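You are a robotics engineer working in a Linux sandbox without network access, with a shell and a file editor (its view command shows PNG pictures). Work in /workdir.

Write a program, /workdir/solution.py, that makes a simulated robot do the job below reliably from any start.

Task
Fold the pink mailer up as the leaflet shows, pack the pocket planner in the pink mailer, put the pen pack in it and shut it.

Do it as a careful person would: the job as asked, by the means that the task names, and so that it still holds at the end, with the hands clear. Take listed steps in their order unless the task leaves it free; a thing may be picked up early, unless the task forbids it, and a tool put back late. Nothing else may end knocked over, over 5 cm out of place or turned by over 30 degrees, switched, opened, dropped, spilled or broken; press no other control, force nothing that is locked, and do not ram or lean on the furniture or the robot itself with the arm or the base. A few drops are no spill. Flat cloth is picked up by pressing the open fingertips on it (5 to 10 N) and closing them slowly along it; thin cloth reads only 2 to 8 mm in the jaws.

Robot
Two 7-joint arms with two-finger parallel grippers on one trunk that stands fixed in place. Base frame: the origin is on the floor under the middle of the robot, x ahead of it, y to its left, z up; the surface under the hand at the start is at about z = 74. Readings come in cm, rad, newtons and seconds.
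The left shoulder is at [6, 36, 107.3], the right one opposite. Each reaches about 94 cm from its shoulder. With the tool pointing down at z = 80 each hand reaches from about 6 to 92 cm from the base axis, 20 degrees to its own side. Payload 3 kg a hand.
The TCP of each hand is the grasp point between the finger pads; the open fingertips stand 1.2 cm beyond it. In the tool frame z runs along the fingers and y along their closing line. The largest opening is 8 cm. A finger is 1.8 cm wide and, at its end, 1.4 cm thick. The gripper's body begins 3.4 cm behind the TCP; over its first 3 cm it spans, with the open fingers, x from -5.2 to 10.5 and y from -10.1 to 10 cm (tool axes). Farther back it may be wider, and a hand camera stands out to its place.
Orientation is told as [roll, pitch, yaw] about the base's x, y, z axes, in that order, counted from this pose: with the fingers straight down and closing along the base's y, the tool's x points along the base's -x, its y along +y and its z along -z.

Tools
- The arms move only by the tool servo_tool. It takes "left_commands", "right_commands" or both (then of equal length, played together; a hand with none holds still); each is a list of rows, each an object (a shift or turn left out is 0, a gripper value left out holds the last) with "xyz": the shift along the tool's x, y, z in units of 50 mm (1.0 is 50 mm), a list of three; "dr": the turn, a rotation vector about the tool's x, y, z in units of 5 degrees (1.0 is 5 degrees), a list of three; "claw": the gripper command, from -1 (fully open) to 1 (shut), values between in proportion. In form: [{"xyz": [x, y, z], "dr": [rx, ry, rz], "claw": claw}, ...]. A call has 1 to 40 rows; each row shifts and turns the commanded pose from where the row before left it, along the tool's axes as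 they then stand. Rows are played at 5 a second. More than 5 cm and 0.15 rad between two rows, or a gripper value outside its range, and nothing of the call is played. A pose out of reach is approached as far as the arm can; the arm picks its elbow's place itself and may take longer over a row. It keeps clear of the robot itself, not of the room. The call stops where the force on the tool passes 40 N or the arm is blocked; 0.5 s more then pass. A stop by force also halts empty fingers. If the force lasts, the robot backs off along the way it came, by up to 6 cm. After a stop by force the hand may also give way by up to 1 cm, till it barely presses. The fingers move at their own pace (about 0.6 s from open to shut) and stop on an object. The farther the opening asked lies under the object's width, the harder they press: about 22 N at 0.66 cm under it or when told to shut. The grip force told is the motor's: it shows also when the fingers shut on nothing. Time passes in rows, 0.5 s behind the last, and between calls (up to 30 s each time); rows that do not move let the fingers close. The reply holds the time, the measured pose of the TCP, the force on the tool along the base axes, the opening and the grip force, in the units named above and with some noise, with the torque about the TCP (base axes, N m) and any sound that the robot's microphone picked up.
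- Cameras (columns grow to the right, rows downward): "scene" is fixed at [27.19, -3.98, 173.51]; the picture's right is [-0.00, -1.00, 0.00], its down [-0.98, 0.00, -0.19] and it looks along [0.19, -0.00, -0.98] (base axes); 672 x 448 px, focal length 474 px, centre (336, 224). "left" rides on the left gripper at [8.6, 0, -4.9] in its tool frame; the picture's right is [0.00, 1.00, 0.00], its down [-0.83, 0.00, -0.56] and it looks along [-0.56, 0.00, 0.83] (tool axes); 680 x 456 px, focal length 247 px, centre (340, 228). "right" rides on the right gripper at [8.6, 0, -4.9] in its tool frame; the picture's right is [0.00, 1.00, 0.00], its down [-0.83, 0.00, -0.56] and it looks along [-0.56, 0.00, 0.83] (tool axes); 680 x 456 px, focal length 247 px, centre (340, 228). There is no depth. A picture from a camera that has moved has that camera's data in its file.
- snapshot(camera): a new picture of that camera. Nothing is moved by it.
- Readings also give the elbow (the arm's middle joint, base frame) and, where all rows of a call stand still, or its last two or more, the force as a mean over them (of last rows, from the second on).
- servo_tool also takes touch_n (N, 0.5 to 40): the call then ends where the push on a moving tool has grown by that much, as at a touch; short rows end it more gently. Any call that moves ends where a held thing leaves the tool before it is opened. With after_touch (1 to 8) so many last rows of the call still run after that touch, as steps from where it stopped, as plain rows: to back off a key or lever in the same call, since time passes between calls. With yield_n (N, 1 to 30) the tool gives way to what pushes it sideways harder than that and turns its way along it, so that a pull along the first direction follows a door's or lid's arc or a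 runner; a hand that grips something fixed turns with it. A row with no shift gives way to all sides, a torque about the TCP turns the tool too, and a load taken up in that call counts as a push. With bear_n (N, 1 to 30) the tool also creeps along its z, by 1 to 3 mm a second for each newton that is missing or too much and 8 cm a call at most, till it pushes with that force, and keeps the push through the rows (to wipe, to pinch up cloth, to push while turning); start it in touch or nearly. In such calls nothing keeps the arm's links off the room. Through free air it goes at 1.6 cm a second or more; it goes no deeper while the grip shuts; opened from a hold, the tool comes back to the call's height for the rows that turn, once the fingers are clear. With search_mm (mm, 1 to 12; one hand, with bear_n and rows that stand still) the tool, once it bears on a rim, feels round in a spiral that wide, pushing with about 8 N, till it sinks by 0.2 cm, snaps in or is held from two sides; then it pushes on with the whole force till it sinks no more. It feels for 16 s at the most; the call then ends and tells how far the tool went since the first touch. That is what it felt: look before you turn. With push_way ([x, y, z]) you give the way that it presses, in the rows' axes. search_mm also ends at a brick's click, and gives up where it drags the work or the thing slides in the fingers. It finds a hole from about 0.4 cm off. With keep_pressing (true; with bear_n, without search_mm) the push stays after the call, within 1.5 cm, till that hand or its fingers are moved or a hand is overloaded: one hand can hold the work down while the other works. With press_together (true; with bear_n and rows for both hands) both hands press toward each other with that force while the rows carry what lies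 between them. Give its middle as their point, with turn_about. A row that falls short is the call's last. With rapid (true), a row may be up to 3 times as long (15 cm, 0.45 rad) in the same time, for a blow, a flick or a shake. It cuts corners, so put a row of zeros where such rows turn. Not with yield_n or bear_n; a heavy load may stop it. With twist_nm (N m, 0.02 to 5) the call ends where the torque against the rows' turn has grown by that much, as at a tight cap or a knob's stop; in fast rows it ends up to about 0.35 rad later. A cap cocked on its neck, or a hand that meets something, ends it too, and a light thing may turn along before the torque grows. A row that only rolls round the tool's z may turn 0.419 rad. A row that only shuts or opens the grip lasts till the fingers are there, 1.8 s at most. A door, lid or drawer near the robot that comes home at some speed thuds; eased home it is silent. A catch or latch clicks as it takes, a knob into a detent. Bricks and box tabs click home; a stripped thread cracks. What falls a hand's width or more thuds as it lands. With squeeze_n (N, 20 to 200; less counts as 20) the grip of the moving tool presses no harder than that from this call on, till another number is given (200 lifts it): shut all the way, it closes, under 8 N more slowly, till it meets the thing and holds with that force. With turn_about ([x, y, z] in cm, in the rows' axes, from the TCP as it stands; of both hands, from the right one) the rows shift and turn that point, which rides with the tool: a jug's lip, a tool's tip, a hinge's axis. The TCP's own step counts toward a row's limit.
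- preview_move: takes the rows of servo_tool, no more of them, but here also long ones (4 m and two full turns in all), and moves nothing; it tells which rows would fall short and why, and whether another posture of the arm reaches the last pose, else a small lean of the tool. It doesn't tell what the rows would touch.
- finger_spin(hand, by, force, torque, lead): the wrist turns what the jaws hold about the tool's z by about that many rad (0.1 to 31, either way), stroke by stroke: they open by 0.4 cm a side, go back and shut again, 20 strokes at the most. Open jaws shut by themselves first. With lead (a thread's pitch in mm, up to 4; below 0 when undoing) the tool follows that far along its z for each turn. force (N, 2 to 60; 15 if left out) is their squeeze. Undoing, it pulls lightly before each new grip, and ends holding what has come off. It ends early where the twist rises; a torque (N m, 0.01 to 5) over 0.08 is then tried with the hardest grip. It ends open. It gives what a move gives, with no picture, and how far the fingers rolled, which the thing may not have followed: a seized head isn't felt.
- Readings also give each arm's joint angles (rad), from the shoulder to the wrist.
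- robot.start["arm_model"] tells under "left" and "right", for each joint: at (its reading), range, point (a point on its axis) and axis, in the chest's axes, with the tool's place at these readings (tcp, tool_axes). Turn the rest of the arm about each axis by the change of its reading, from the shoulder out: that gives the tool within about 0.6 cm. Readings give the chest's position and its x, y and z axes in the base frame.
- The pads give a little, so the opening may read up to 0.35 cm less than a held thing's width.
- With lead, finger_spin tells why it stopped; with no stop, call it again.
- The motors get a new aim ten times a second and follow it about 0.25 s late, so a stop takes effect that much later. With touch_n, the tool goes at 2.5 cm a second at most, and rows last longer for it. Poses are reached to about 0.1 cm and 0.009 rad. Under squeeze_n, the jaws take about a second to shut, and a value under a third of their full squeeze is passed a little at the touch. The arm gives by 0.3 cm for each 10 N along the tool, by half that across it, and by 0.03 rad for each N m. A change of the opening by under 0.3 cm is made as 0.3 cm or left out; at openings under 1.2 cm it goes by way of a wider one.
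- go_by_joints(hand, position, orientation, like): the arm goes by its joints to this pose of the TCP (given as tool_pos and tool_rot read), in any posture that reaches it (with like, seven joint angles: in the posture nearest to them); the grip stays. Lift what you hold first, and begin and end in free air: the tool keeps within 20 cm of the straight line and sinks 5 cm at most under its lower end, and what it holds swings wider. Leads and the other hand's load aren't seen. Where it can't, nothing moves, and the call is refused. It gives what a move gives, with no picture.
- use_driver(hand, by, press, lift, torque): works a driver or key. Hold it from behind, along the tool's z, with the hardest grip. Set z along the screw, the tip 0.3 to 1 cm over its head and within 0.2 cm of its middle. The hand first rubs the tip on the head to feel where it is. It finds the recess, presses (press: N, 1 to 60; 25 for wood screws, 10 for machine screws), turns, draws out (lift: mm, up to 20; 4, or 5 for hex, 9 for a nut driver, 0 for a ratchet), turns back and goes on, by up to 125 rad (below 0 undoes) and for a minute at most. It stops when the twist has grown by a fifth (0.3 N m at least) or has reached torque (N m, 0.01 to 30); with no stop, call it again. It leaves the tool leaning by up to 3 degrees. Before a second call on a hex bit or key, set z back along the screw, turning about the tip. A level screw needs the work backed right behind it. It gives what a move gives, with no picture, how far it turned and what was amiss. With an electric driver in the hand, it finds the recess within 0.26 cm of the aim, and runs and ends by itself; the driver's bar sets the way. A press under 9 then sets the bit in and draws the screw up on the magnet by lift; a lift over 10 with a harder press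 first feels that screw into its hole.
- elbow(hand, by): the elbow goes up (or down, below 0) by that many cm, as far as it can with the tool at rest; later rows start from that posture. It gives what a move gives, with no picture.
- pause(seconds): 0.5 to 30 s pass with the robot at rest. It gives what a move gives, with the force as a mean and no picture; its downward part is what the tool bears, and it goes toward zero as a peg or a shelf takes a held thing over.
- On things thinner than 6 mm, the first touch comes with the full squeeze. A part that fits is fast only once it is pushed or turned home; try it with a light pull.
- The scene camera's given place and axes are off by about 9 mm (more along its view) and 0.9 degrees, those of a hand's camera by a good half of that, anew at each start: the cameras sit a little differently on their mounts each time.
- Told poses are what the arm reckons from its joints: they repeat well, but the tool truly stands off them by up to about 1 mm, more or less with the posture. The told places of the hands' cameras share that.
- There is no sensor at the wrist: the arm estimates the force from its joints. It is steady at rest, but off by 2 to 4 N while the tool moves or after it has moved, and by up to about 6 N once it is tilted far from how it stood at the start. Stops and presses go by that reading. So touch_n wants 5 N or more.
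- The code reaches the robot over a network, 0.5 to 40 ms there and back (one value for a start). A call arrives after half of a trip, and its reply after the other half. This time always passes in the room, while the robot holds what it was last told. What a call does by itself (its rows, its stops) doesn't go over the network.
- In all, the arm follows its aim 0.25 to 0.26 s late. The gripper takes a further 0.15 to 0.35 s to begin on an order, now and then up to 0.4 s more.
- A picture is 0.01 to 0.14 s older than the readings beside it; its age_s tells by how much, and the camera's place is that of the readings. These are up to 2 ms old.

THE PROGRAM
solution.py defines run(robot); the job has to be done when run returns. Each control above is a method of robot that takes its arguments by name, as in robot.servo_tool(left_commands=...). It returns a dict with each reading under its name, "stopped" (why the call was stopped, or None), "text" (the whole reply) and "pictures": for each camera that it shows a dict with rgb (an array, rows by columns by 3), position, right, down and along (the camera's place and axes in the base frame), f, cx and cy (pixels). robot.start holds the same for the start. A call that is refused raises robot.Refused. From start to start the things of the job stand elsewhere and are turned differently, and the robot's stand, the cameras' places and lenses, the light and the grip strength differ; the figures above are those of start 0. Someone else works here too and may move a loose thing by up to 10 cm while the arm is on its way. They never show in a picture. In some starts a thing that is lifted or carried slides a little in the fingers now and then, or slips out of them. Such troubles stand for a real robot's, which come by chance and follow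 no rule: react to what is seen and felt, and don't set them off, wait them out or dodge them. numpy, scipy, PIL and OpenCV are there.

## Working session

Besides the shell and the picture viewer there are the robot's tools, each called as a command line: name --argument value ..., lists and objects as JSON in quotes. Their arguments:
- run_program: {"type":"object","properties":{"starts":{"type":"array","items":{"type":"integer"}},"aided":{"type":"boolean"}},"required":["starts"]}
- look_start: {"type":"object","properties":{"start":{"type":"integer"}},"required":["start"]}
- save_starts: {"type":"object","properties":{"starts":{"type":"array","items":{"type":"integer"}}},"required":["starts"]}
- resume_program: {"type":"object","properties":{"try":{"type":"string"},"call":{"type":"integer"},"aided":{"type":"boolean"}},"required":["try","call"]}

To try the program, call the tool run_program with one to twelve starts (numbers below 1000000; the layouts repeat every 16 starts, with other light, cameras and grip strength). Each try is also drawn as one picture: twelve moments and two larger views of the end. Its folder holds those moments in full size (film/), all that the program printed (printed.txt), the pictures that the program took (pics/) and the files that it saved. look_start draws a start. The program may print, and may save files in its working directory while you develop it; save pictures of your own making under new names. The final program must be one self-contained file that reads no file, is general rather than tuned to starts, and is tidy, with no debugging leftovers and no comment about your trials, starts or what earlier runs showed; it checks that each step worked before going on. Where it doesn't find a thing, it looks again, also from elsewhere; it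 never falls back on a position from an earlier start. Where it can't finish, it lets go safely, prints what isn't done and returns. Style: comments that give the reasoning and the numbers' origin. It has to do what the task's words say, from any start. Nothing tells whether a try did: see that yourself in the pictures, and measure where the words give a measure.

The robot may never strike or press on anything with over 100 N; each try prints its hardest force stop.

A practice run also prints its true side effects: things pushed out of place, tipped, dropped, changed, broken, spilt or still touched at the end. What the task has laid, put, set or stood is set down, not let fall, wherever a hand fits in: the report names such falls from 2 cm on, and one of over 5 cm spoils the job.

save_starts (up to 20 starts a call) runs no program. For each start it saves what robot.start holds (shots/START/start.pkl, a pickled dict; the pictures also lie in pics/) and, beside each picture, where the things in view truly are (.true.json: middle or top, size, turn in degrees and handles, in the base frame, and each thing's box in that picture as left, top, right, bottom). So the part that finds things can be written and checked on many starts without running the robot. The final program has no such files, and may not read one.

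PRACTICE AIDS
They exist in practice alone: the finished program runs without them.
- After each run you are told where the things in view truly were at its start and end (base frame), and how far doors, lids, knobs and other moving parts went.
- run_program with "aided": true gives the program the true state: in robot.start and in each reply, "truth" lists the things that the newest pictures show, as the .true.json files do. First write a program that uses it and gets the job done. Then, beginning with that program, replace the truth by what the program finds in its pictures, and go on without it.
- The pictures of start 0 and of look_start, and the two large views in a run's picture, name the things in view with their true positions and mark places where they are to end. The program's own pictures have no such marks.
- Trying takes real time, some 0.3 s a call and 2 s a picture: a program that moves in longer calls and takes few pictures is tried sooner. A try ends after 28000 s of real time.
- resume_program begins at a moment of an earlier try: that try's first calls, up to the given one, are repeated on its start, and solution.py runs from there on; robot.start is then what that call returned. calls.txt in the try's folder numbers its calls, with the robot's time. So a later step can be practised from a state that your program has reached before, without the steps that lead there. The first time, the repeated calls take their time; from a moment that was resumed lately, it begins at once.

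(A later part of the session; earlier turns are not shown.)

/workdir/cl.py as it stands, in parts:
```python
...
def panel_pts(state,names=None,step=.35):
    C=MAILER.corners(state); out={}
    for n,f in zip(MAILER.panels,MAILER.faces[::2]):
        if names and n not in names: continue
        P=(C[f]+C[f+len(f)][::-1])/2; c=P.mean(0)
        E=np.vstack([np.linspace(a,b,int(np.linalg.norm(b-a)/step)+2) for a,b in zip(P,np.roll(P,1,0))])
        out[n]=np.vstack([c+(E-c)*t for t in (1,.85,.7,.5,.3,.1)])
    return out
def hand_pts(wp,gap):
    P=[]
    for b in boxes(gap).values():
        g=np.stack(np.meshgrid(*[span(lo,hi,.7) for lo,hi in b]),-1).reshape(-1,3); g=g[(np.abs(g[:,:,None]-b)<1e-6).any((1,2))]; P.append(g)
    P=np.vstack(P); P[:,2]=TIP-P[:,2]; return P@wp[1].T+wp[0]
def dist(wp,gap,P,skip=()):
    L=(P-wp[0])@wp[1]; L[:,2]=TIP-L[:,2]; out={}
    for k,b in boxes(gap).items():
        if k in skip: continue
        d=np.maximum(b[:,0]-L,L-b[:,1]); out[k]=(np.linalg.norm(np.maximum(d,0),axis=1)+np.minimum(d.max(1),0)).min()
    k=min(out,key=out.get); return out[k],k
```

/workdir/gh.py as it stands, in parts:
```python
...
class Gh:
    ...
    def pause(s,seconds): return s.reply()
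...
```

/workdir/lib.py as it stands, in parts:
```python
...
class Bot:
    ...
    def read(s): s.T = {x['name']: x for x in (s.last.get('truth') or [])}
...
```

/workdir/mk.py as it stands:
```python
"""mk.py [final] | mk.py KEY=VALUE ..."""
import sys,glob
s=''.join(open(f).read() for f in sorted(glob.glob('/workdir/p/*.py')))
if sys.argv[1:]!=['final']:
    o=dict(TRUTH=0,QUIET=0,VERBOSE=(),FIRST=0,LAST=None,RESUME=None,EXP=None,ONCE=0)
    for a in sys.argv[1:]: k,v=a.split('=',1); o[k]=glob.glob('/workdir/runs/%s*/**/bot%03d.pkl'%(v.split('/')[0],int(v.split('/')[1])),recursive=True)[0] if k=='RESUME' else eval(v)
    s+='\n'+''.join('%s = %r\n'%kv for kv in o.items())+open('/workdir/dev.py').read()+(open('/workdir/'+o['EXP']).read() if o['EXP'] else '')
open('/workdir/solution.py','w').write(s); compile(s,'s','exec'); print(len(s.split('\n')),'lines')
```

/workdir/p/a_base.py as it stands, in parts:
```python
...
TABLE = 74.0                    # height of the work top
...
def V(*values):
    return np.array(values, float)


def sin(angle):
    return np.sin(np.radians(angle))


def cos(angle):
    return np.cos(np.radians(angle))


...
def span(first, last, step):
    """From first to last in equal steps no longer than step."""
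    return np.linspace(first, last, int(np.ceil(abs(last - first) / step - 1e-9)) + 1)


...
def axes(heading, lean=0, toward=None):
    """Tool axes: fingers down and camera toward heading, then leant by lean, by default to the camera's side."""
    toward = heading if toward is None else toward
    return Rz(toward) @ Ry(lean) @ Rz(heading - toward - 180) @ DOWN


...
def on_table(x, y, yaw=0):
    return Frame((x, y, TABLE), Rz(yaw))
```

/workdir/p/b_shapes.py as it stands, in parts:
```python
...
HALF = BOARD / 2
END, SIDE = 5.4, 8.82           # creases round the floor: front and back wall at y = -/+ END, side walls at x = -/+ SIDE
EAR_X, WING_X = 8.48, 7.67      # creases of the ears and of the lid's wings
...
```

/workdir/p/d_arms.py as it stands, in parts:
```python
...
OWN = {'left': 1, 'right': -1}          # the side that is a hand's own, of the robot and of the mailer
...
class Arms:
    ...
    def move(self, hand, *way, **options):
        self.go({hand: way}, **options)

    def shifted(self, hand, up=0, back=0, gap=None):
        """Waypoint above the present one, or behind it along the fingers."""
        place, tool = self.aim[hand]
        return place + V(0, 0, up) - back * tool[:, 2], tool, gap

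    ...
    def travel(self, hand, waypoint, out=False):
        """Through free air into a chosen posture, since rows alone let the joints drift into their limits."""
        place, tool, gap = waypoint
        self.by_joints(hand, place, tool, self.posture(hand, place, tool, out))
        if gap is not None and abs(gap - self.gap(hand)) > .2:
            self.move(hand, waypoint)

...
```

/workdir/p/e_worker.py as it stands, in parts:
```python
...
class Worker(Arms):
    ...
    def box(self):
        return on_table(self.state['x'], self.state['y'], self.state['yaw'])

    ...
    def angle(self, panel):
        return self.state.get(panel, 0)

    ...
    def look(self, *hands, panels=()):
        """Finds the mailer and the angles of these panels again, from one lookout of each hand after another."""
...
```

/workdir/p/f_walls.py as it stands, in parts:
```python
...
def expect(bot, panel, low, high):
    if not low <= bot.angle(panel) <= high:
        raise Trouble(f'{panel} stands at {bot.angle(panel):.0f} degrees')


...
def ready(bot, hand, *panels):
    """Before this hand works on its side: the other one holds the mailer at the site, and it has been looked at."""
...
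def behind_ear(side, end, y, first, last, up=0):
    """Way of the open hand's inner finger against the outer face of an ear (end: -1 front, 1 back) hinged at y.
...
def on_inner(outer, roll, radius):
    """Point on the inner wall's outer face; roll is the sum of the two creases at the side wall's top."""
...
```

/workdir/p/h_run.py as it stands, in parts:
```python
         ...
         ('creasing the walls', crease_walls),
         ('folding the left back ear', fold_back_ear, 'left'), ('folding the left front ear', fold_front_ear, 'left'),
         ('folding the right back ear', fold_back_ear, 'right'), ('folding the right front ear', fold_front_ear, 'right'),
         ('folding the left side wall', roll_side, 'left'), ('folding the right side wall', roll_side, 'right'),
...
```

```bash
cd /workdir; ls runs/090_start13 runs/090_start13/film; tail -5 runs/090_start13/calls.txt | cut -c1-400; grep -n "def behind_ear" -A75 f_walls_old.py | head -90; cat cl.py
```

```text
runs/090_start13:
bot158.pkl
bot173.pkl
calls.txt
film
film.png
look158.pkl
look162.pkl
look169.pkl
pics
printed.txt
solution.py
view157.pkl
view158.pkl
view161.pkl
view162.pkl
view169.pkl

runs/090_start13/film:
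00_188s.png
01_199s.png
02_210s.png
03_222s.png
04_234s.png
05_247s.png
06_261s.png
07_276s.png
08_292s.png
09_307s.png
10_325s.png
11_330s.png
169 316.8 s snapshot
170 318.7 s go_by_joints
171 325.2 s servo_tool
172 328.8 s servo_tool
173 329.9 s servo_tool
247:def behind_ear(side, end, y, first, last, lean=0, radius=3.7, up=0):
248-    """Way of the open hand's inner finger against the outer face of an ear (end: -1 front, 1 back) hinged at y.
249-    The other finger passes outside the box."""
250-    way = []
251-    for angle in span(first, last, 7.5):
252-        along, inward = V(cos(angle), -end * sin(angle), 0), V(-sin(angle), -end * cos(angle), 0)
253-        clear = HALF + .7 * abs(sin(angle)) + .9 * abs(cos(angle))
254-        way.append(side(V(EAR_X, y, 2.6 + up) + radius * along - clear * inward, axes(-90, lean), 8, V(0, 4.7, 0)))
255-    return way
256-
257-
258-def fold_front_ear(bot, hand):
259-    ear = 'front ear', OWN[hand]
260-    side = ready(bot, hand, ear)
261-    first = max(bot.angle(ear), 0) - 15
262-    bot.travel(hand, behind_ear(side, -1, -END, first, first, up=10)[0])
263-    bot.move(hand, *behind_ear(side, -1, -END, first, 160))
264-    bot.pause(4)
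265-    bot.move(hand, *behind_ear(side, -1, -END, 160, 65), *behind_ear(side, -1, -END, 65, 65, up=7))
266-    bot.state[ear] = 90
267-    bot.look(hand, panels=['back', 'lid', ear])
268-    expect(bot, ear, 70, 115)
269-
270-
271-def fold_back_ear(bot, hand):
272-    """The lid's wing is right above this ear. So the hand first takes the ear between its fingers from the side and turns
273-    it out from under the wing; then a finger can come behind it from above."""
274-    def fork(angle, out=0, push=0):
275-        tool = axes(-.6 * angle, np.interp(angle, (25, 65), (35, 17)))
276-        along, inward = V(cos(angle), -sin(angle), 0), V(-sin(angle), -cos(angle), 0)
277-        return side(V(EAR_X, hinge, 3.2) + 3.6 * along + push * inward - out * tool[:, 2], tool, 4)
278-
279-    ear = 'back ear', OWN[hand]
280-    side = ready(bot, hand, ear)
281-    hinge = END + 1     # at the fingers' height, as the back wall still leans out by some 20 degrees
282-    if bot.angle(ear) < 35:
283-        bot.travel(hand, fork(0, 12), out=True)
284-        bot.move(hand, fork(0), *[fork(angle, push=1.85) for angle in (*span(0, 85, 7), *span(80, 50, 7))], fork(45), fork(45, 7))
285-        bot.move(hand, *behind_ear(side, 1, hinge - .1, 25, 25, 20, 4, up=6), hold=2)
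286-    else:
287-        bot.travel(hand, behind_ear(side, 1, hinge - .1, 25, 25, 20, 4, up=8)[0], out=True)
288-    bot.move(hand, *behind_ear(side, 1, hinge - .1, 25, 25, 20, 4), *behind_ear(side, 1, hinge - .3, 30, 160, 20))
289-    bot.pause(4)
290-    bot.move(hand, *behind_ear(side, 1, hinge - .3, 160, 65, 20), *behind_ear(side, 1, hinge - .3, 65, 65, 20, up=7))
291-    bot.state[ear] = 90
292-    bot.look(hand, panels=['back', 'lid', ear])
293-    expect(bot, ear, 70, 115)
294-
295-
296-def straighten_back(bot, hand):
297-    """A back wall that leans out would stand in the way of the side walls' ends: it is bent in once more by the lid."""
298-    side, tool = ready(bot, hand), axes(0, 25)
299-    bot.travel(hand, side((15, 3, 18), tool, 0))
300-    bot.move(hand, side((15, 16, 19), tool), side((6, 16, 19), tool))
301-    bot.move(hand, side((6, 3, 19), tool), step=1.5)
302-    bot.move(hand, side((6, 12, 19), tool), step=.6)
303-    bot.move(hand, side((18, 12, 19), tool), side((22, 2, 22), tool))
304-    bot.state['back'] = 79
305-    bot.look(hand, panels=['back', 'lid'])
306-    expect(bot, 'back', 70, 105)
307-
308-
309-def on_inner(outer, roll, radius):
310-    """Point on the inner wall's outer face; roll is the sum of the two creases at the side wall's top."""
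311-    def toward(angle):
312-        return V(cos(angle), 0, sin(angle))
313-
314-    return V(SIDE, 0, HALF) + WALL * toward(outer) + ROLL * toward(outer + roll / 2) + radius * toward(outer + roll) \
315-        + HALF * toward(outer + roll - 90)
316-
317-
318-def roll_side(bot, hand):
319-    """The holder tips the mailer so that a finger gets under the side's end. The finger lifts the side up and over the ears.
320-    Then one finger stays behind the outer wall, and the other one pushes the inner wall down and draws it in."""
321-    def tipped(angle):
322-        return side.child((-rest, 0, 0), Ry(-angle)).child((rest, 0, 0))
import glob
for f in sorted(glob.glob('/workdir/p/*.py')): exec(open(f).read())
np.set_printoptions(precision=1,suppress=True,linewidth=200)
def boxes(gap):
    B={'palm':((-2,2),(-10.05,10.05),(4.6,11)),'back':((-5.2,0),(-1.8,1.8),(5.7,9.4)),'cam':((8,10.8),(-1.4,1.4),(5.9,8.7)),'brk':((0,9),(-1.4,1.4),(8,11)),'wrist':((-4,4),(-4,4),(11,25))}
    B['f+']=((-.9,.9),(gap/2,gap/2+1.4),(0,4.6)); B['f-']=((-.9,.9),(-gap/2-1.4,-gap/2),(0,4.6))
    B['s+']=((-1.1,1.1),(gap/2+.3,gap/2+2.5),(3.2,4.6)); B['s-']=((-1.1,1.1),(-gap/2-2.5,-gap/2-.3),(3.2,4.6))
    return {k:np.array(v,float) for k,v in B.items()}
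def panel_pts(state,names=None,step=.35):
    C=MAILER.corners(state); out={}
    for n,f in zip(MAILER.panels,MAILER.faces[::2]):
        if names and n not in names: continue
        P=(C[f]+C[f+len(f)][::-1])/2; c=P.mean(0)
        E=np.vstack([np.linspace(a,b,int(np.linalg.norm(b-a)/step)+2) for a,b in zip(P,np.roll(P,1,0))])
        out[n]=np.vstack([c+(E-c)*t for t in (1,.85,.7,.5,.3,.1)])
    return out
def hand_pts(wp,gap):
    P=[]
    for b in boxes(gap).values():
        g=np.stack(np.meshgrid(*[span(lo,hi,.7) for lo,hi in b]),-1).reshape(-1,3); g=g[(np.abs(g[:,:,None]-b)<1e-6).any((1,2))]; P.append(g)
    P=np.vstack(P); P[:,2]=TIP-P[:,2]; return P@wp[1].T+wp[0]
def dist(wp,gap,P,skip=()):
    L=(P-wp[0])@wp[1]; L[:,2]=TIP-L[:,2]; out={}
    for k,b in boxes(gap).items():
        if k in skip: continue
        d=np.maximum(b[:,0]-L,L-b[:,1]); out[k]=(np.linalg.norm(np.maximum(d,0),axis=1)+np.minimum(d.max(1),0)).min()
    k=min(out,key=out.get); return out[k],k
```

View /workdir/runs/090_start13/film.png

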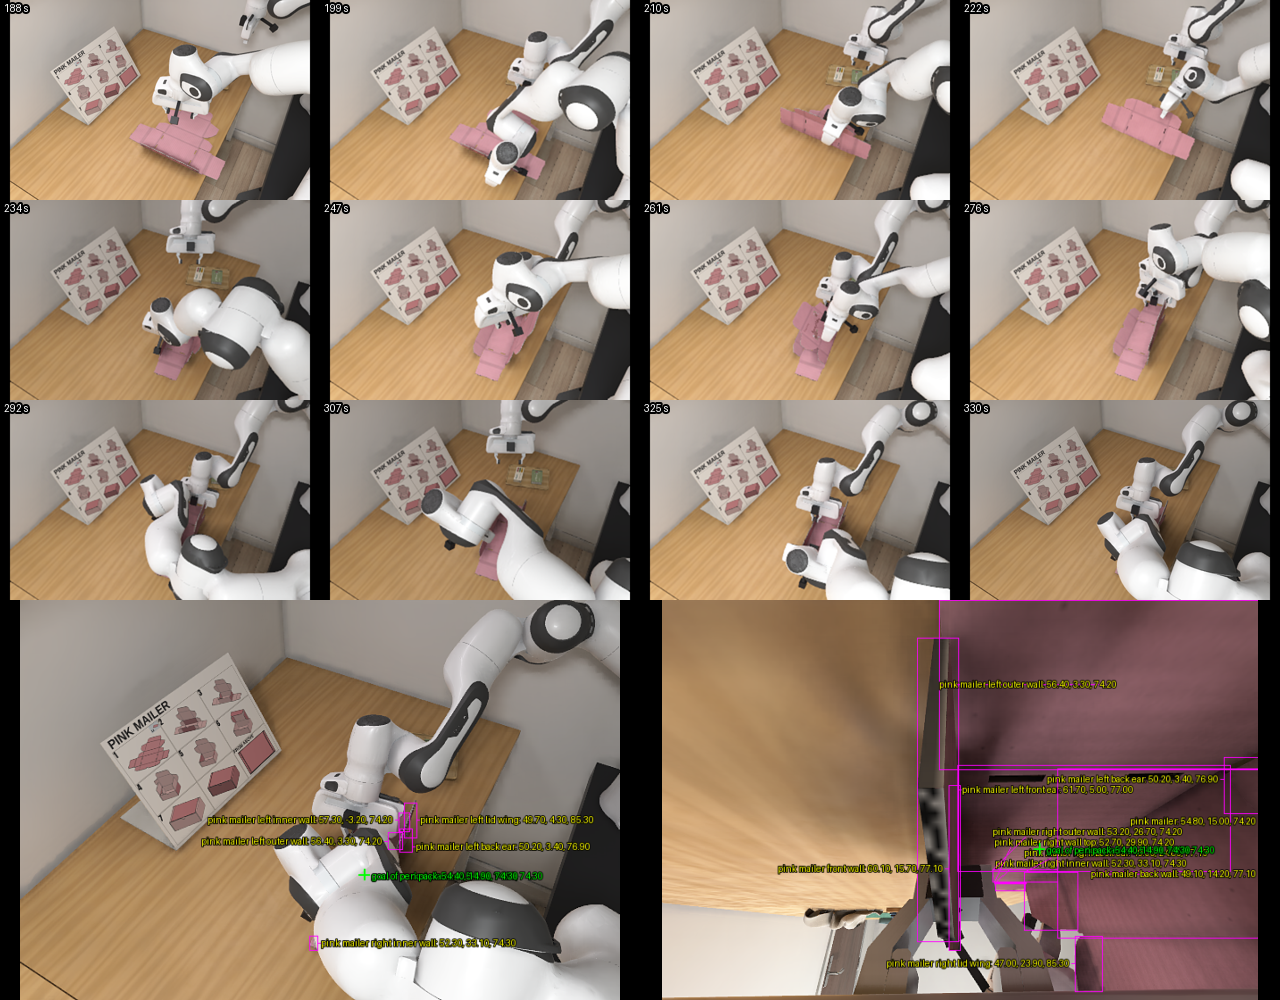

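```bash
cd /workdir; cat > o6.py <<'E'
exec(open('cl.py').read())
side=on_table(0,0,0)
def st(back,ear): return {'x':0,'y':0,'yaw':0,'front':90,'back':back,('back ear',1):ear,('back ear',-1):0}
def wp(angle,heading,lean,radius,z,hinge=END+.2,out=0):
    along, inward = V(cos(angle), -sin(angle), 0), V(-sin(angle), -cos(angle), 0)
    tool=axes(heading,lean); rel=angle+heading
    clear=HALF+.9*abs(sin(rel))+.7*abs(cos(rel))
    return side(V(EAR_X,hinge,z)+radius*along-clear*inward-out*tool[:,2],tool,8,V(0,4.7,0))
W={b:np.vstack(list(panel_pts(st(b,0),['lid','back',('wing',1),'tuck']).values())) for b in (83,91)}
F=np.vstack(list(panel_pts(st(88,0),['front',('front ear',1)]).values()))
E={e:np.vstack([panel_pts(st(b,e),[('back ear',1)])[('back ear',1)] for b in (83,90)]) for e in (-14,-5,3,35)}
print('entry')
for lean in (30,35):
  for h in (0,-15,-30):
    for a in (-25,-35):
      for r in (3.7,4.2):
        ws=[wp(a,h,lean,r,3,out=o) for o in (0,1,2,4,6,9,12)]
        print(lean,h,a,r,'wing %.1f %s'%min(dist(w,8,W[b]) for w in ws for b in W),'ear %.1f %s'%min(dist(w,8,E[e]) for w in ws for e in E),'low %.1f'%(hand_pts(ws[0],8)[:,2].min()-TABLE))
for lean in (35,30,20):
  print('lean',lean)
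  for a in (-20,0,15,30,45,60,90,130,160):
    print(a,*['%d:%.1f%s'%((h,)+min(dist(wp(a,h,lean,4,3),8,W[b]) for b in W)) for h in (-15,-30,-45,-60,-75,-90)])
E
python o6.py
```

```text
entry
30 0 -25 3.7 wing 0.7 palm ear 0.5 f+ low 2.5
30 0 -25 4.2 wing 1.0 palm ear 0.7 f+ low 2.5
30 0 -35 3.7 wing 0.2 palm ear 1.1 s+ low 2.5
30 0 -35 4.2 wing 0.5 palm ear 1.3 f+ low 2.5
30 -15 -25 3.7 wing 0.0 palm ear 0.2 f+ low 2.5
30 -15 -25 4.2 wing 0.3 palm ear 0.4 f+ low 2.5
30 -15 -35 3.7 wing -0.5 palm ear 0.7 s+ low 2.5
30 -15 -35 4.2 wing -0.3 palm ear 0.9 s+ low 2.5
30 -30 -25 3.7 wing -0.5 palm ear -0.0 f+ low 2.5
30 -30 -25 4.2 wing -0.3 palm ear 0.1 f+ low 2.5
30 -30 -35 3.7 wing -1.1 palm ear 0.3 f+ low 2.5
30 -30 -35 4.2 wing -0.9 palm ear 0.5 s+ low 2.5
35 0 -25 3.7 wing 1.3 palm ear 0.5 f+ low 1.6
35 0 -25 4.2 wing 1.6 palm ear 0.7 f+ low 1.6
35 0 -35 3.7 wing 0.8 palm ear 1.0 s+ low 1.6
35 0 -35 4.2 wing 1.2 palm ear 1.3 s+ low 1.6
35 -15 -25 3.7 wing 0.7 palm ear 0.1 f+ low 1.6
35 -15 -25 4.2 wing 1.0 palm ear 0.3 f+ low 1.6
35 -15 -35 3.7 wing 0.2 palm ear 0.6 s+ low 1.6
35 -15 -35 4.2 wing 0.4 palm ear 0.8 s+ low 1.6
35 -30 -25 3.7 wing 0.1 palm ear -0.1 f+ low 1.6
35 -30 -25 4.2 wing 0.4 palm ear -0.0 f+ low 1.6
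35 -30 -35 3.7 wing -0.4 palm ear 0.2 f+ low 1.6
35 -30 -35 4.2 wing -0.2 palm ear 0.4 f+ low 1.6
lean 35
-20 -15:1.1palm -30:0.6palm -45:-0.1palm -60:-0.6palm -75:-0.9palm -90:-1.3palm
0 -15:1.9palm -30:1.6palm -45:1.1palm -60:0.6palm -75:0.1palm -90:-0.3palm
15 -15:1.5back -30:1.8back -45:1.9palm -60:1.5palm -75:1.0palm -90:0.5palm
30 -15:0.6back -30:0.7back -45:1.3back -60:1.9back -75:2.0palm -90:1.6palm
45 -15:-0.2back -30:0.1back -45:0.8back -60:1.5back -75:2.0back -90:2.5back
60 -15:-0.7back -30:0.0back -45:0.2back -60:0.7back -75:1.5back -90:2.3back
90 -15:-1.4back -30:-1.2back -45:-0.3back -60:0.6back -75:1.7back -90:2.6back
130 -15:-1.5back -30:-1.7back -45:-1.0back -60:-0.3back -75:0.9back -90:2.5back
160 -15:-2.0palm -30:-2.0palm -45:-1.5back -60:-1.1back -75:-0.3back -90:1.2back
lean 30
-20 -15:0.5palm -30:-0.1palm -45:-0.5palm -60:-1.0palm -75:-1.3palm -90:-1.7palm
0 -15:1.4palm -30:1.0palm -45:0.7palm -60:0.1palm -75:-0.3palm -90:-0.6palm
15 -15:1.3back -30:1.6palm -45:1.5palm -60:1.1palm -75:0.6palm -90:0.1palm
30 -15:0.5back -30:0.6back -45:1.2back -60:1.8back -75:1.6palm -90:1.1palm
45 -15:-0.4back -30:-0.2back -45:0.2back -60:1.1back -75:2.0back -90:2.2palm
60 -15:-1.2back -30:-0.4back -45:0.2back -60:0.3back -75:1.1back -90:1.9back
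90 -15:-1.4back -30:-1.6back -45:-0.8back -60:0.1back -75:1.0back -90:2.0back
130 -15:-2.0palm -30:-1.6back -45:-1.4back -60:-0.6back -75:0.3back -90:1.8back
160 -15:-2.0wrist -30:-2.0palm -45:-1.6back -60:-1.4back -75:-0.7back -90:0.5back
lean 20
-20 -15:-0.9palm -30:-1.5palm -45:-1.9palm -60:-2.0palm -75:-2.0palm -90:-2.0palm
0 -15:0.1palm -30:-0.3palm -45:-0.6palm -60:-0.8palm -75:-1.1palm -90:-1.3palm
15 -15:0.5palm -30:0.4palm -45:0.3palm -60:0.2palm -75:-0.2palm -90:-0.6palm
30 -15:0.5back -30:0.4back -45:0.6wrist -60:0.8wrist -75:0.7palm -90:0.3palm
45 -15:-0.4back -30:-0.4back -45:-0.1back -60:0.7back -75:1.5wrist -90:1.3palm
60 -15:-1.3back -30:-1.2back -45:-0.8back -60:0.1back -75:1.0back -90:1.7back
90 -15:-1.4back -30:-1.7back -45:-1.7back -60:-1.0back -75:-0.1back -90:0.7back
130 -15:-2.0palm -30:-2.0palm -45:-1.6back -60:-1.4back -75:-0.6back -90:0.6back
160 -15:-2.0palm -30:-2.0palm -45:-2.0palm -60:-1.7back -75:-1.6back -90:-0.6back
```

```bash
cd /workdir; python - <<'E'
s=open('p/f_walls.py').read()
a=s.index('def behind_ear('); b=s.index('def on_inner(')
new='''def fold_ear(bot, hand, end):
    """The open hand's inner finger sweeps the ear (end: -1 front, 1 back) round; the other one passes outside the box.
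    The lid's wing is right above a back ear, so there the hand reaches in from the side and then leans away from it."""
    def behind(angle, out=0):
        heading = np.interp(angle, (-25, 15, 55), (0, -40, -90)) if end > 0 else -90
        tool = axes(heading, np.interp(angle, (50, 90), (35, 31)) if end > 0 else 0)
        along, inward = V(cos(angle), -end * sin(angle), 0), V(-sin(angle), -end * cos(angle), 0)
        clear = HALF + .9 * abs(sin(angle + heading)) + .7 * abs(cos(angle + heading))
        radius = np.interp(angle, (30, 90), (4, 3.7))
        return side(V(EAR_X, hinge, 2.8) + radius * along - clear * inward - out * tool[:, 2], tool, 8, V(0, 4.7, 0))

    wall = 'back' if end > 0 else 'front'
    ear = wall + ' ear', OWN[hand]
    side = ready(bot, hand, ear)
    hinge = end * (END + 2.8 / np.tan(np.radians(bot.angle(wall))))     # at the fingers' height
    first = -32 if end > 0 else max(bot.angle(ear), -5) - 15
    bot.travel(hand, behind(first, 11), out=True)
    bot.move(hand, *[behind(angle) for angle in span(first, 160, 7.5)])
    bot.pause(2)
    bot.move(hand, *[behind(angle) for angle in span(160, 62, 7.5)])
    bot.move(hand, bot.shifted(hand, up=8))
    bot.state[ear] = 90
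    bot.look(hand, panels=['back', 'lid', ear])
    expect(bot, ear, 70, 115)


'''
open('p/f_walls.py','w').write(s[:a]+new+s[b:])
s=open('p/h_run.py').read()
s=s.replace("fold_back_ear, 'left')","fold_ear, 'left', 1)").replace("fold_back_ear, 'right')","fold_ear, 'right', 1)").replace("fold_front_ear, 'left')","fold_ear, 'left', -1)").replace("fold_front_ear, 'right')","fold_ear, 'right', -1)")
open('p/h_run.py','w').write(s)
E
cat gh.py; python gh.py "[0,13]" 8
```

```text
"""ghost run of the final modules over layouts"""
import sys,glob,json,pickle,kin
for f in sorted(glob.glob('p/*.py')): exec(open(f).read())
np.set_printoptions(precision=1,suppress=True,linewidth=200)
class Gh:
    class Refused(Exception): pass
    def __init__(s,i,shift=(0,0,0)):
        st=pickle.load(open(f'shots/{i}/start.pkl','rb')); s.T={}
        for c in ('left','right','scene'):
            for t in json.load(open(f'shots/{i}/pics/000_{c}.true.json'))['things']: s.T[t['name']]=t
        m=s.T['pink mailer']; s.blank=V(*m['centre'][:2],m['yaw'])+shift
        a,b=s.T['pocket planner'],s.T['pen pack']; s.tray=Frame((*(V(*a['centre'])+b['centre'])[:2]/2,74),Rz(a['yaw']-2))
        s.arm={h:kin.Arm(h) for h in HANDS}; s.q={h:V(*st[h+'_joint angles']) for h in HANDS}; s.cmd={h:s.arm[h].fk(s.q[h])[:2] for h in HANDS}; s.gap={h:8 for h in HANDS}
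        s.w={}; s.start=s.reply()|{'arm_model':st['arm_model']}; s.leaf=s.T.get('mailer leaflet',{'centre':[DEPTH[i]+9.5]})['centre'][0]-9.5; s.prev=None; s.n=0; s.bot=None
    def reply(s):
        r={'stopped':None,'text':'','chest position':[0,0,107.3],'chest axes':np.eye(3)}
        for h,(p,R) in s.cmd.items(): r.update({h+'_tool_pos':list(p),h+'_tool_rot':list(Rotation.from_matrix(R@DOWN).as_euler('xyz')),h+'_wrist_force':[0,0,0],h+'_finger_gap':max(.27,s.gap[h]),h+'_joint angles':list(s.q[h]),h+'_elbow':list(s.arm[h].fk(s.q[h])[2][3])})
        return r
    def worst(s,k,v,lim):
        if v<lim and v<s.w.get(k,(99,))[0]: s.w[k]=round(float(v),1),s.n
    def check(s,ik=True):
        K={}
        for h in HANDS:
            if ik: s.q[h],e=s.arm[h].ik(*s.cmd[h],s.q[h],20); s.worst(h[0]+'!',-e*30,-.1)
            K[h]=s.arm[h].fk(s.q[h]); m=np.minimum(s.q[h]-s.arm[h].lim[:,0],s.arm[h].lim[:,1]-s.q[h]); s.worst(h[0]+'j'+str(m.argmin()+1),m.min(),.08)
            c,r=kin.balls(K[h],-OWN[h]); hp=kin.HP@K[h][1].T+K[h][0]; P=np.vstack([c,hp]); r=np.r_[r,0*hp[:,0]]
            u=V(19,26)/32.2; d=P[:,[0,2]]-(s.leaf,74); t=np.clip(d@u,0,32.2); dist=np.linalg.norm(d-t[:,None]*u,axis=1)*np.where((d[:,0]>d[:,1]*19/26)&(d[:,1]<26),-1,1)
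            s.worst(h[0]+'-leaf',(dist-r).min(),3)
            l=(P-s.tray.origin)@s.tray.matrix; s.worst(h[0]+'-tray',(np.linalg.norm(np.maximum(np.abs(l)-(8.5,11.5,1.2),0),axis=1)-r).min(),2)
            s.worst(h[0]+'-wall',(P[:,1]-r).min()+48,1)
            if s.bot and s.bot.state and s.bot.angle('back')>45 and not (s.bot.angle('back')<75 and s.bot.holder is None and s.cmd['left'][0][0]<54):
                C=MAILER.corners(s.bot.state|({} if s.bot.holder else {'back':89})); Q=np.vstack([np.linspace(C[a],C[b],5) for f in MAILER.faces[::2] for a,b in zip(f,np.roll(f,1))])
                D=kin.cdist(c,Q)-kin.balls(K[h],-OWN[h])[1][:,None]; a_,b_=np.unravel_index(D.argmin(),D.shape); s.worst(h[0]+'arm-box',D.min(),1.5)
                if D.min()<0 and 'V' in sys.argv: print('   ',s.n,h,'ball',a_,s.bot.box.local(c[a_]),'pt',s.bot.box.local(Q[b_]),'%.1f'%D.min(),s.q[h])
                if not ik: s.worst(h[0]+'travel-box',kin.cdist(hp,Q).min() if s.mover==h else 9,2)
        s.worst('elbow',K['right'][2][3][1],-41.5); a,hh,t=kin.clearance(K['left'],K['right']); s.worst('arms',a,2.5); s.worst('hands',hh,2); s.worst('table',t,2)
        tips=[s.cmd[h][0]+TIP*s.cmd[h][1][:,2] for h in HANDS]
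        if max(t[2] for t in tips)<74.15:
            if s.prev is not None:
                da=wrap(azimuth(tips[0]-tips[1])-azimuth(s.prev[0]-s.prev[1])); p=tips[0]+Rz(da)@(V(*s.blank[:2],0)-s.prev[0]); s.blank=V(*p[:2],s.blank[2]+da)
                C=MAILER.corners(dict(zip(('x','y','yaw'),s.blank))); l=(C-s.tray.origin)@s.tray.matrix
                s.worst('blank-tray',np.linalg.norm(np.maximum(np.abs(l[:,:2])-(8.5,11.5),0),axis=1).min(),1.5); s.worst('blank-leaf',s.leaf-C[:,0].max(),2)
            s.prev=tips
        else: s.prev=None
    def servo_tool(s,left_commands=None,right_commands=None,**kw):
        C={h:c for h,c in (('left',left_commands),('right',right_commands)) if c}; n=len(next(iter(C.values()))); s.n+=1
        for i in range(n):
            for h in C:
                p,R=s.cmd[h]; row=C[h][i]; s.cmd[h]=(p+R@np.array(row.get('xyz',[0,0,0]))*5,R@turned(np.array(row.get('dr',[0,0,0]))*5))
                if 'claw' in row: s.gap[h]=4*(1-row['claw'])
                assert 0<=s.gap[h]<=8
            if row and (i%2==0 or i==n-1): s.check()
        return s.reply()
    def go_by_joints(s,hand,position,orientation,like):
        p,R=V(*position),Rotation.from_euler('xyz',orientation).as_matrix()@DOWN; q0=s.q[hand]; q1,e=s.arm[hand].ik(p,R,V(*like)); s.n+=1; s.worst(hand[0]+'!!',-e*30,-.1); s.mover=hand
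        for t in span(0,1,.15/max(.15,np.abs(q1-q0).max())): s.q[hand]=q0+(q1-q0)*t; s.cmd[hand]=s.arm[hand].fk(s.q[hand])[:2]; s.check(False)
        s.cmd[hand]=p,R; return s.reply()
    def elbow(s,hand,by): return kin._elbow2(s,hand,by)
    def pause(s,seconds): return s.reply()
DEPTH=[74,88,78,92,86,90,84,90,82,90,99,76,90,92,80,92]
class W(Worker):
    def view(s,h): return None
    def recognise(s,views,panels=()):
        if not s.angle('front'): s.state.update(zip(('x','y','yaw'),s.robot.blank))
        return True
    def find_blank(s): s.travel('left',watch(WORLD,(55,10,0),180,8,40)); s.recognise([])
    def calibrate(s,h):
        for w in s.lookouts(h): s.travel(h,w)
        s.park(h)
    def find_item(s,item):
        s.travel('right',watch(WORLD,(56,-28,0),210,15,34)); t=s.robot.T[item.name]; s.item=item
        return dict(zip('xyz',t['centre']),yaw=t['yaw'])
    def gap(s,h): return s.item.size[1] if s.packing and h=='right' and s.robot.gap[h]==0 else super().gap(h)
    def load(s,h): s.k=getattr(s,'k',0)+1; return 24*(s.k%2==0)
    packing=False
def latch_side(bot,hand,side):
    bot.move(hand,side((8.5,0,1),axes(-90),2.3),side((8.5,0,9),axes(-90))); bot.travel(hand, side((21,-5,16), axes(-90))); bot.state.update({(panel, OWN[hand]): 90 for panel in ('outer', 'top', 'inner')},back=89)
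if __name__=='__main__':
  for i in eval(sys.argv[1]):
    G=Gh(i); free_depth=lambda v: G.leaf; bot=G.bot=W(G)
    for name,step,*a in STEPS[:int(sys.argv[2])]:
        bot.packing=step is pack; n0=G.n; step(bot,*a)
        if G.w: print(i,name,'%d-%d'%(n0,G.n),' '.join('%s:%g@%d'%(k,*v) for k,v in G.w.items())); G.w={}
    print(i,'calls',G.n,flush=True)
0 raising the front wall 14-49 r-tray:0.1@21 blank-leaf:2@23 lj4:0@25
0 creasing the walls 67-93 larm-box:-0.2@72 lj7:0@78 l-leaf:0.7@87
0 folding the right back ear 113-129 elbow:-41.7@120
0 calls 135
13 raising the front wall 14-64 arms:2.1@55
13 creasing the walls 81-106 larm-box:-1.3@86 lj7:0@91
13 folding the right back ear 126-142 r-wall:0.9@133 elbow:-41.7@135
13 calls 148
```

```bash
cd /workdir; python mk.py TRUTH=1 QUIET=0 "VERBOSE=('side wall',)" FIRST=4 LAST=18 ONCE=1 RESUME=090_start13/158
```

```text
1331 lines
```

resume_program --try "090_start13" --call 158 --aided true

```text
start 13: the program ran to its end; ended at 804 s after 289 calls; force stops 1, the hardest at 40 N; side effects: none; picture: runs/091_start13/film.png
truly, at the start (base frame, cm): pink mailer middle [60.6, 17.1, 74.1], turned -110.0 degrees; pocket planner middle [56.0, -29.6, 75.2], turned -71.0 degrees; pink mailer inside top [61.0, 17.0, 74.3], turned -110.0 degrees; pen pack middle [65.3, -26.7, 75.2], turned -76.0 degrees; pink mailer front wall middle [52.8, 19.9, 74.1], turned to 0.0 degrees (shut 90.0, open 0.0); order tray middle [60.6, -28.2, 74.5], turned -73.0 degrees; pink mailer right front ear middle [49.3, 9.6, 74.1], turned to -0.0 degrees (shut 90.0, open 0.0); pink mailer left front ear middle [56.5, 30.1, 74.1], turned to -0.0 degrees (shut 90.0, open 0.0); pink mailer right outer wall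 middle [56.7, 6.0, 74.1], turned to -0.0 degrees (shut 90.0, open 0.0); pink mailer left outer wall middle [64.6, 28.3, 74.1], turned to -0.0 degrees (shut 90.0, open 0.0); pink mailer back wall middle [68.5, 14.3, 74.1], turned to -0.0 degrees (shut 90.0, open 0.0); pink mailer right wall top middle [55.6, 2.9, 74.1], turned to 0.0 degrees (shut 90.0, open 0.0); pink mailer left wall top middle [65.7, 31.3, 74.1], turned to 0.0 degrees (shut 90.0, open 0.0); pink mailer right back ear middle [64.8, 4.1, 74.1], turned to 0.0 degrees (shut 90.0, open 0.0); pink mailer left back ear middle [72.0, 24.6, 74.1], turned to 0.0 degrees (shut 90.0, open 0.0); pink mailer right inner wall middle [54.5, -0.1, 74.1], turned to 0.0 degrees (shut 90.0, open 0.0)
truly, at the end (base frame, cm): pink mailer right wall top middle [54.6, 13.3, 80.1], turned to 81.1 degrees (shut 90.0, open 0.0); pink mailer left wall top middle [54.4, -3.8, 80.1], turned to 88.2 degrees (shut 90.0, open 0.0); pink mailer left lid wing middle [54.4, -3.0, 77.7], turned to 88.9 degrees (shut 90.0, open 0.0); pink mailer right lid wing middle [54.5, 12.5, 77.7], turned to 89.0 degrees (shut 90.0, open 0.0); pink mailer left outer wall middle [54.4, -4.1, 77.1], turned to 89.5 degrees (shut 90.0, open 0.0); pink mailer right outer wall middle [54.6, 13.6, 77.1], turned to 89.6 degrees (shut 90.0, open 0.0); pink mailer right inner wall middle [54.6, 12.9, 77.3], turned to 98.1 degrees (shut 90.0, open 0.0); pink mailer left inner wall middle [54.4, -3.4, 77.2], turned to 91.1 degrees (shut 90.0, open 0.0); pink mailer lid middle [54.5, 4.8, 79.9], turned to 90.6 degrees (shut 90.0, open 0.0); pink mailer tuck flap middle [59.6, 4.7, 77.1], turned to 89.0 degrees (shut 90.0, open 0.0); pink mailer front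 wall middle [59.9, 4.7, 77.1], turned to 89.2 degrees (shut 90.0, open 0.0); order tray middle [60.6, -28.2, 74.5], turned -73.0 degrees; pink mailer back wall middle [49.2, 4.8, 77.1], turned to 91.2 degrees (shut 90.0, open 0.0)
truly, parts that move: pink mailer front wall turns from 90 (shut) to 0 (open) degrees: 0 at the start, 0 to 143.6 on the way, 89.2 at the end; pink mailer right front ear turns from 90 (shut) to 0 (open) degrees: -0 at the start, -14.9 to 160.8 on the way, 89.5 at the end; pink mailer left front ear turns from 90 (shut) to 0 (open) degrees: -0 at the start, -14.9 to 159.8 on the way, 89.5 at the end; pink mailer right outer wall turns from 90 (shut) to 0 (open) degrees: -0 at the start, -0 to 90.4 on the way, 89.6 at the end; pink mailer left outer wall turns from 90 (shut) to 0 (open) degrees: -0 at the start, -0.7 to 90.4 on the way, 89.5 at the end; pink mailer back wall turns from 90 (shut) to 0 (open) degrees: -0 at the start, -0 to 147 on the way, 91.2 at the end; pink mailer right wall top turns from 90 (shut) to 0 (open) degrees: 0 at the start, 0 to 81.8 on the way, 81.1 at the end; pink mailer left wall top turns from 90 (shut) to 0 (open) degrees: 0 at the start, -0.3 to 99.4 on the way, 88.2 at the end
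[0.3 -0.0 2.3] -0 t13 
   #271 L[5.9 -5.4 4.2] F[-0 -2 1] g0.27 R[-20.4 0.2 4.0] F[-1 1 -2] g0.00 M[0.4 -0.1 2.2] -0 t13 
   #272 L[5.0 -5.4 3.3] F[-0 -2 3] g0.27 R[-10.4 -0.0 10.5] F[-1 0 0] g0.00 M[0.1 -0.0 0.2] -0 t0 I-=6 T-=6 O-=84
   #273 L[5.0 -5.4 3.3] F[1 -2 2] g0.27 R[-8.8 -0.0 6.7] F[-1 0 1] g7.07 M[0.0 0.0 0.2] -0 t0 I-=12 T-=74 O-=90
   #275 L[5.0 -5.4 3.3] F[0 1 1] g0.27 R[-7.6 -0.0 4.5] F[-1 1 2] g6.36 M[0.0 0.0 0.2] -0 t0 T-=99
   #276 L[5.0 -5.4 3.3] F[-3 -0 0] g0.31 R[-7.8 -0.0 3.2] F[0 -0 2] g3.64 M[-0.0 -0.1 0.2] 1 t0 I-=45
   #277 L[5.0 -5.4 3.3] F[-1 -1 2] g0.27 R[-7.8 -0.0 2.7] F[1 -1 2] g2.24 M[-0.0 -0.1 0.2] -0 t0 I-=60
   #278 L[5.0 -5.4 3.3] F[-1 -2 0] g0.27 R[-8.1 -0.0 2.7] F[4 2 10] g1.84 M[-0.0 -0.1 0.1] 1 t0 I-=77 T-=88
   #279 L[5.0 -5.4 3.3] F[-1 -3 -1] g0.27 R[-8.1 -0.1 2.5] F[-0 6 36] g1.87 M[-0.0 -0.1 0.1] 1 t0 I-=80 T-=85
   #280 L[5.1 -5.4 3.4] F[1 -2 2] g0.27 R[-8.1 -0.1 2.5] F[-3 1 -0] g1.56 M[0.1 -0.0 0.2] -0 t0 I-=94 T-=76
   #281 L[5.0 -5.4 3.4] F[2 -4 3] g0.27 R[-8.2 -0.1 1.8] F[-0 3 22] g1.50 M[0.1 -0.1 0.2] -0 t0 I-=99 T-=73
   #282 L[5.0 -5.4 3.3] F[-1 -1 1] g0.27 R[-8.4 -0.1 2.3] F[-1 0 -1] g2.28 M[0.0 0.0 0.2] -0 t0 
   #283 L[5.0 -5.4 3.3] F[-0 -1 1] g0.27 R[-8.4 -0.0 2.3] F[-1 0 3] g1.02 M[0.0 0.0 0.2] -0 t0 I-=109 T-=70
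  NOTE 284 heard: click, click
   #284 L[5.0 -5.4 3.4] F[1 -2 2] g0.27 R[-8.4 -0.1 1.7] F[-7 2 23] g0.92 M[0.1 -0.0 0.2] -0 t0 I-=98 T-=82
   #285 L[5.0 -5.4 3.3] F[-2 -2 1] g0.27 R[-8.4 -0.1 1.7] F[-1 0 0] g1.63 M[0.0 0.0 0.2] -0 t0 
   #286 L[5.0 -5.4 3.3] F[-2 -3 0] g0.27 R[-8.3 -0.1 1.6] F[-2 1 19] g1.63 M[0.0 0.0 0.2] -0 t0 I-=91 T-=89
   #287 L[5.0 -5.4 3.3] F[-2 -2 1] g0.27 R[-8.4 0.1 2.3] F[-2 1 -0] g2.31 M[0.0 0.0 0.2] -0 t0 
   #288 L[5.0 -5.4 3.3] F[-0 0 1] g0.27 R[-8.5 -0.0 9.0] F[-3 1 -1] g2.31 M[0.0 0.0 0.2] -0 t0 
folding the right side wall #254-290 
setting the box by the tray #291-296 
bending the wings #297-318 W-=60 W+=60
  look 330 False [0. 0. 0.]
  look 342 True [-0.05  0.02  0.06] W- 82/88
creasing the wings #319-342 W-=88 W+=88
  look 349 True [-0.24 -0.48 -0.04]
folding the tuck #343-369 T=66 L=-51
packing the pocket planner #370-383 
   pocket planner [-0.4  0.5  1.1] -0 t0 pen pack [-31.5  -11.08   1.2 ] 14 t0
packing the pen pack #384-402 
   pocket planner [-0.4  0.5  1.1] -0 t0 pen pack [-0.21  1.1   2.8 ] 2 t0
  look 410 True [-0.19 -0.4  -0.08]
raising the lid #403-426 L=22 B=91
  look 446 True [-0.04 -0.    0.03] L 84/91
shutting the lid #427-446 T=89 L=91
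```

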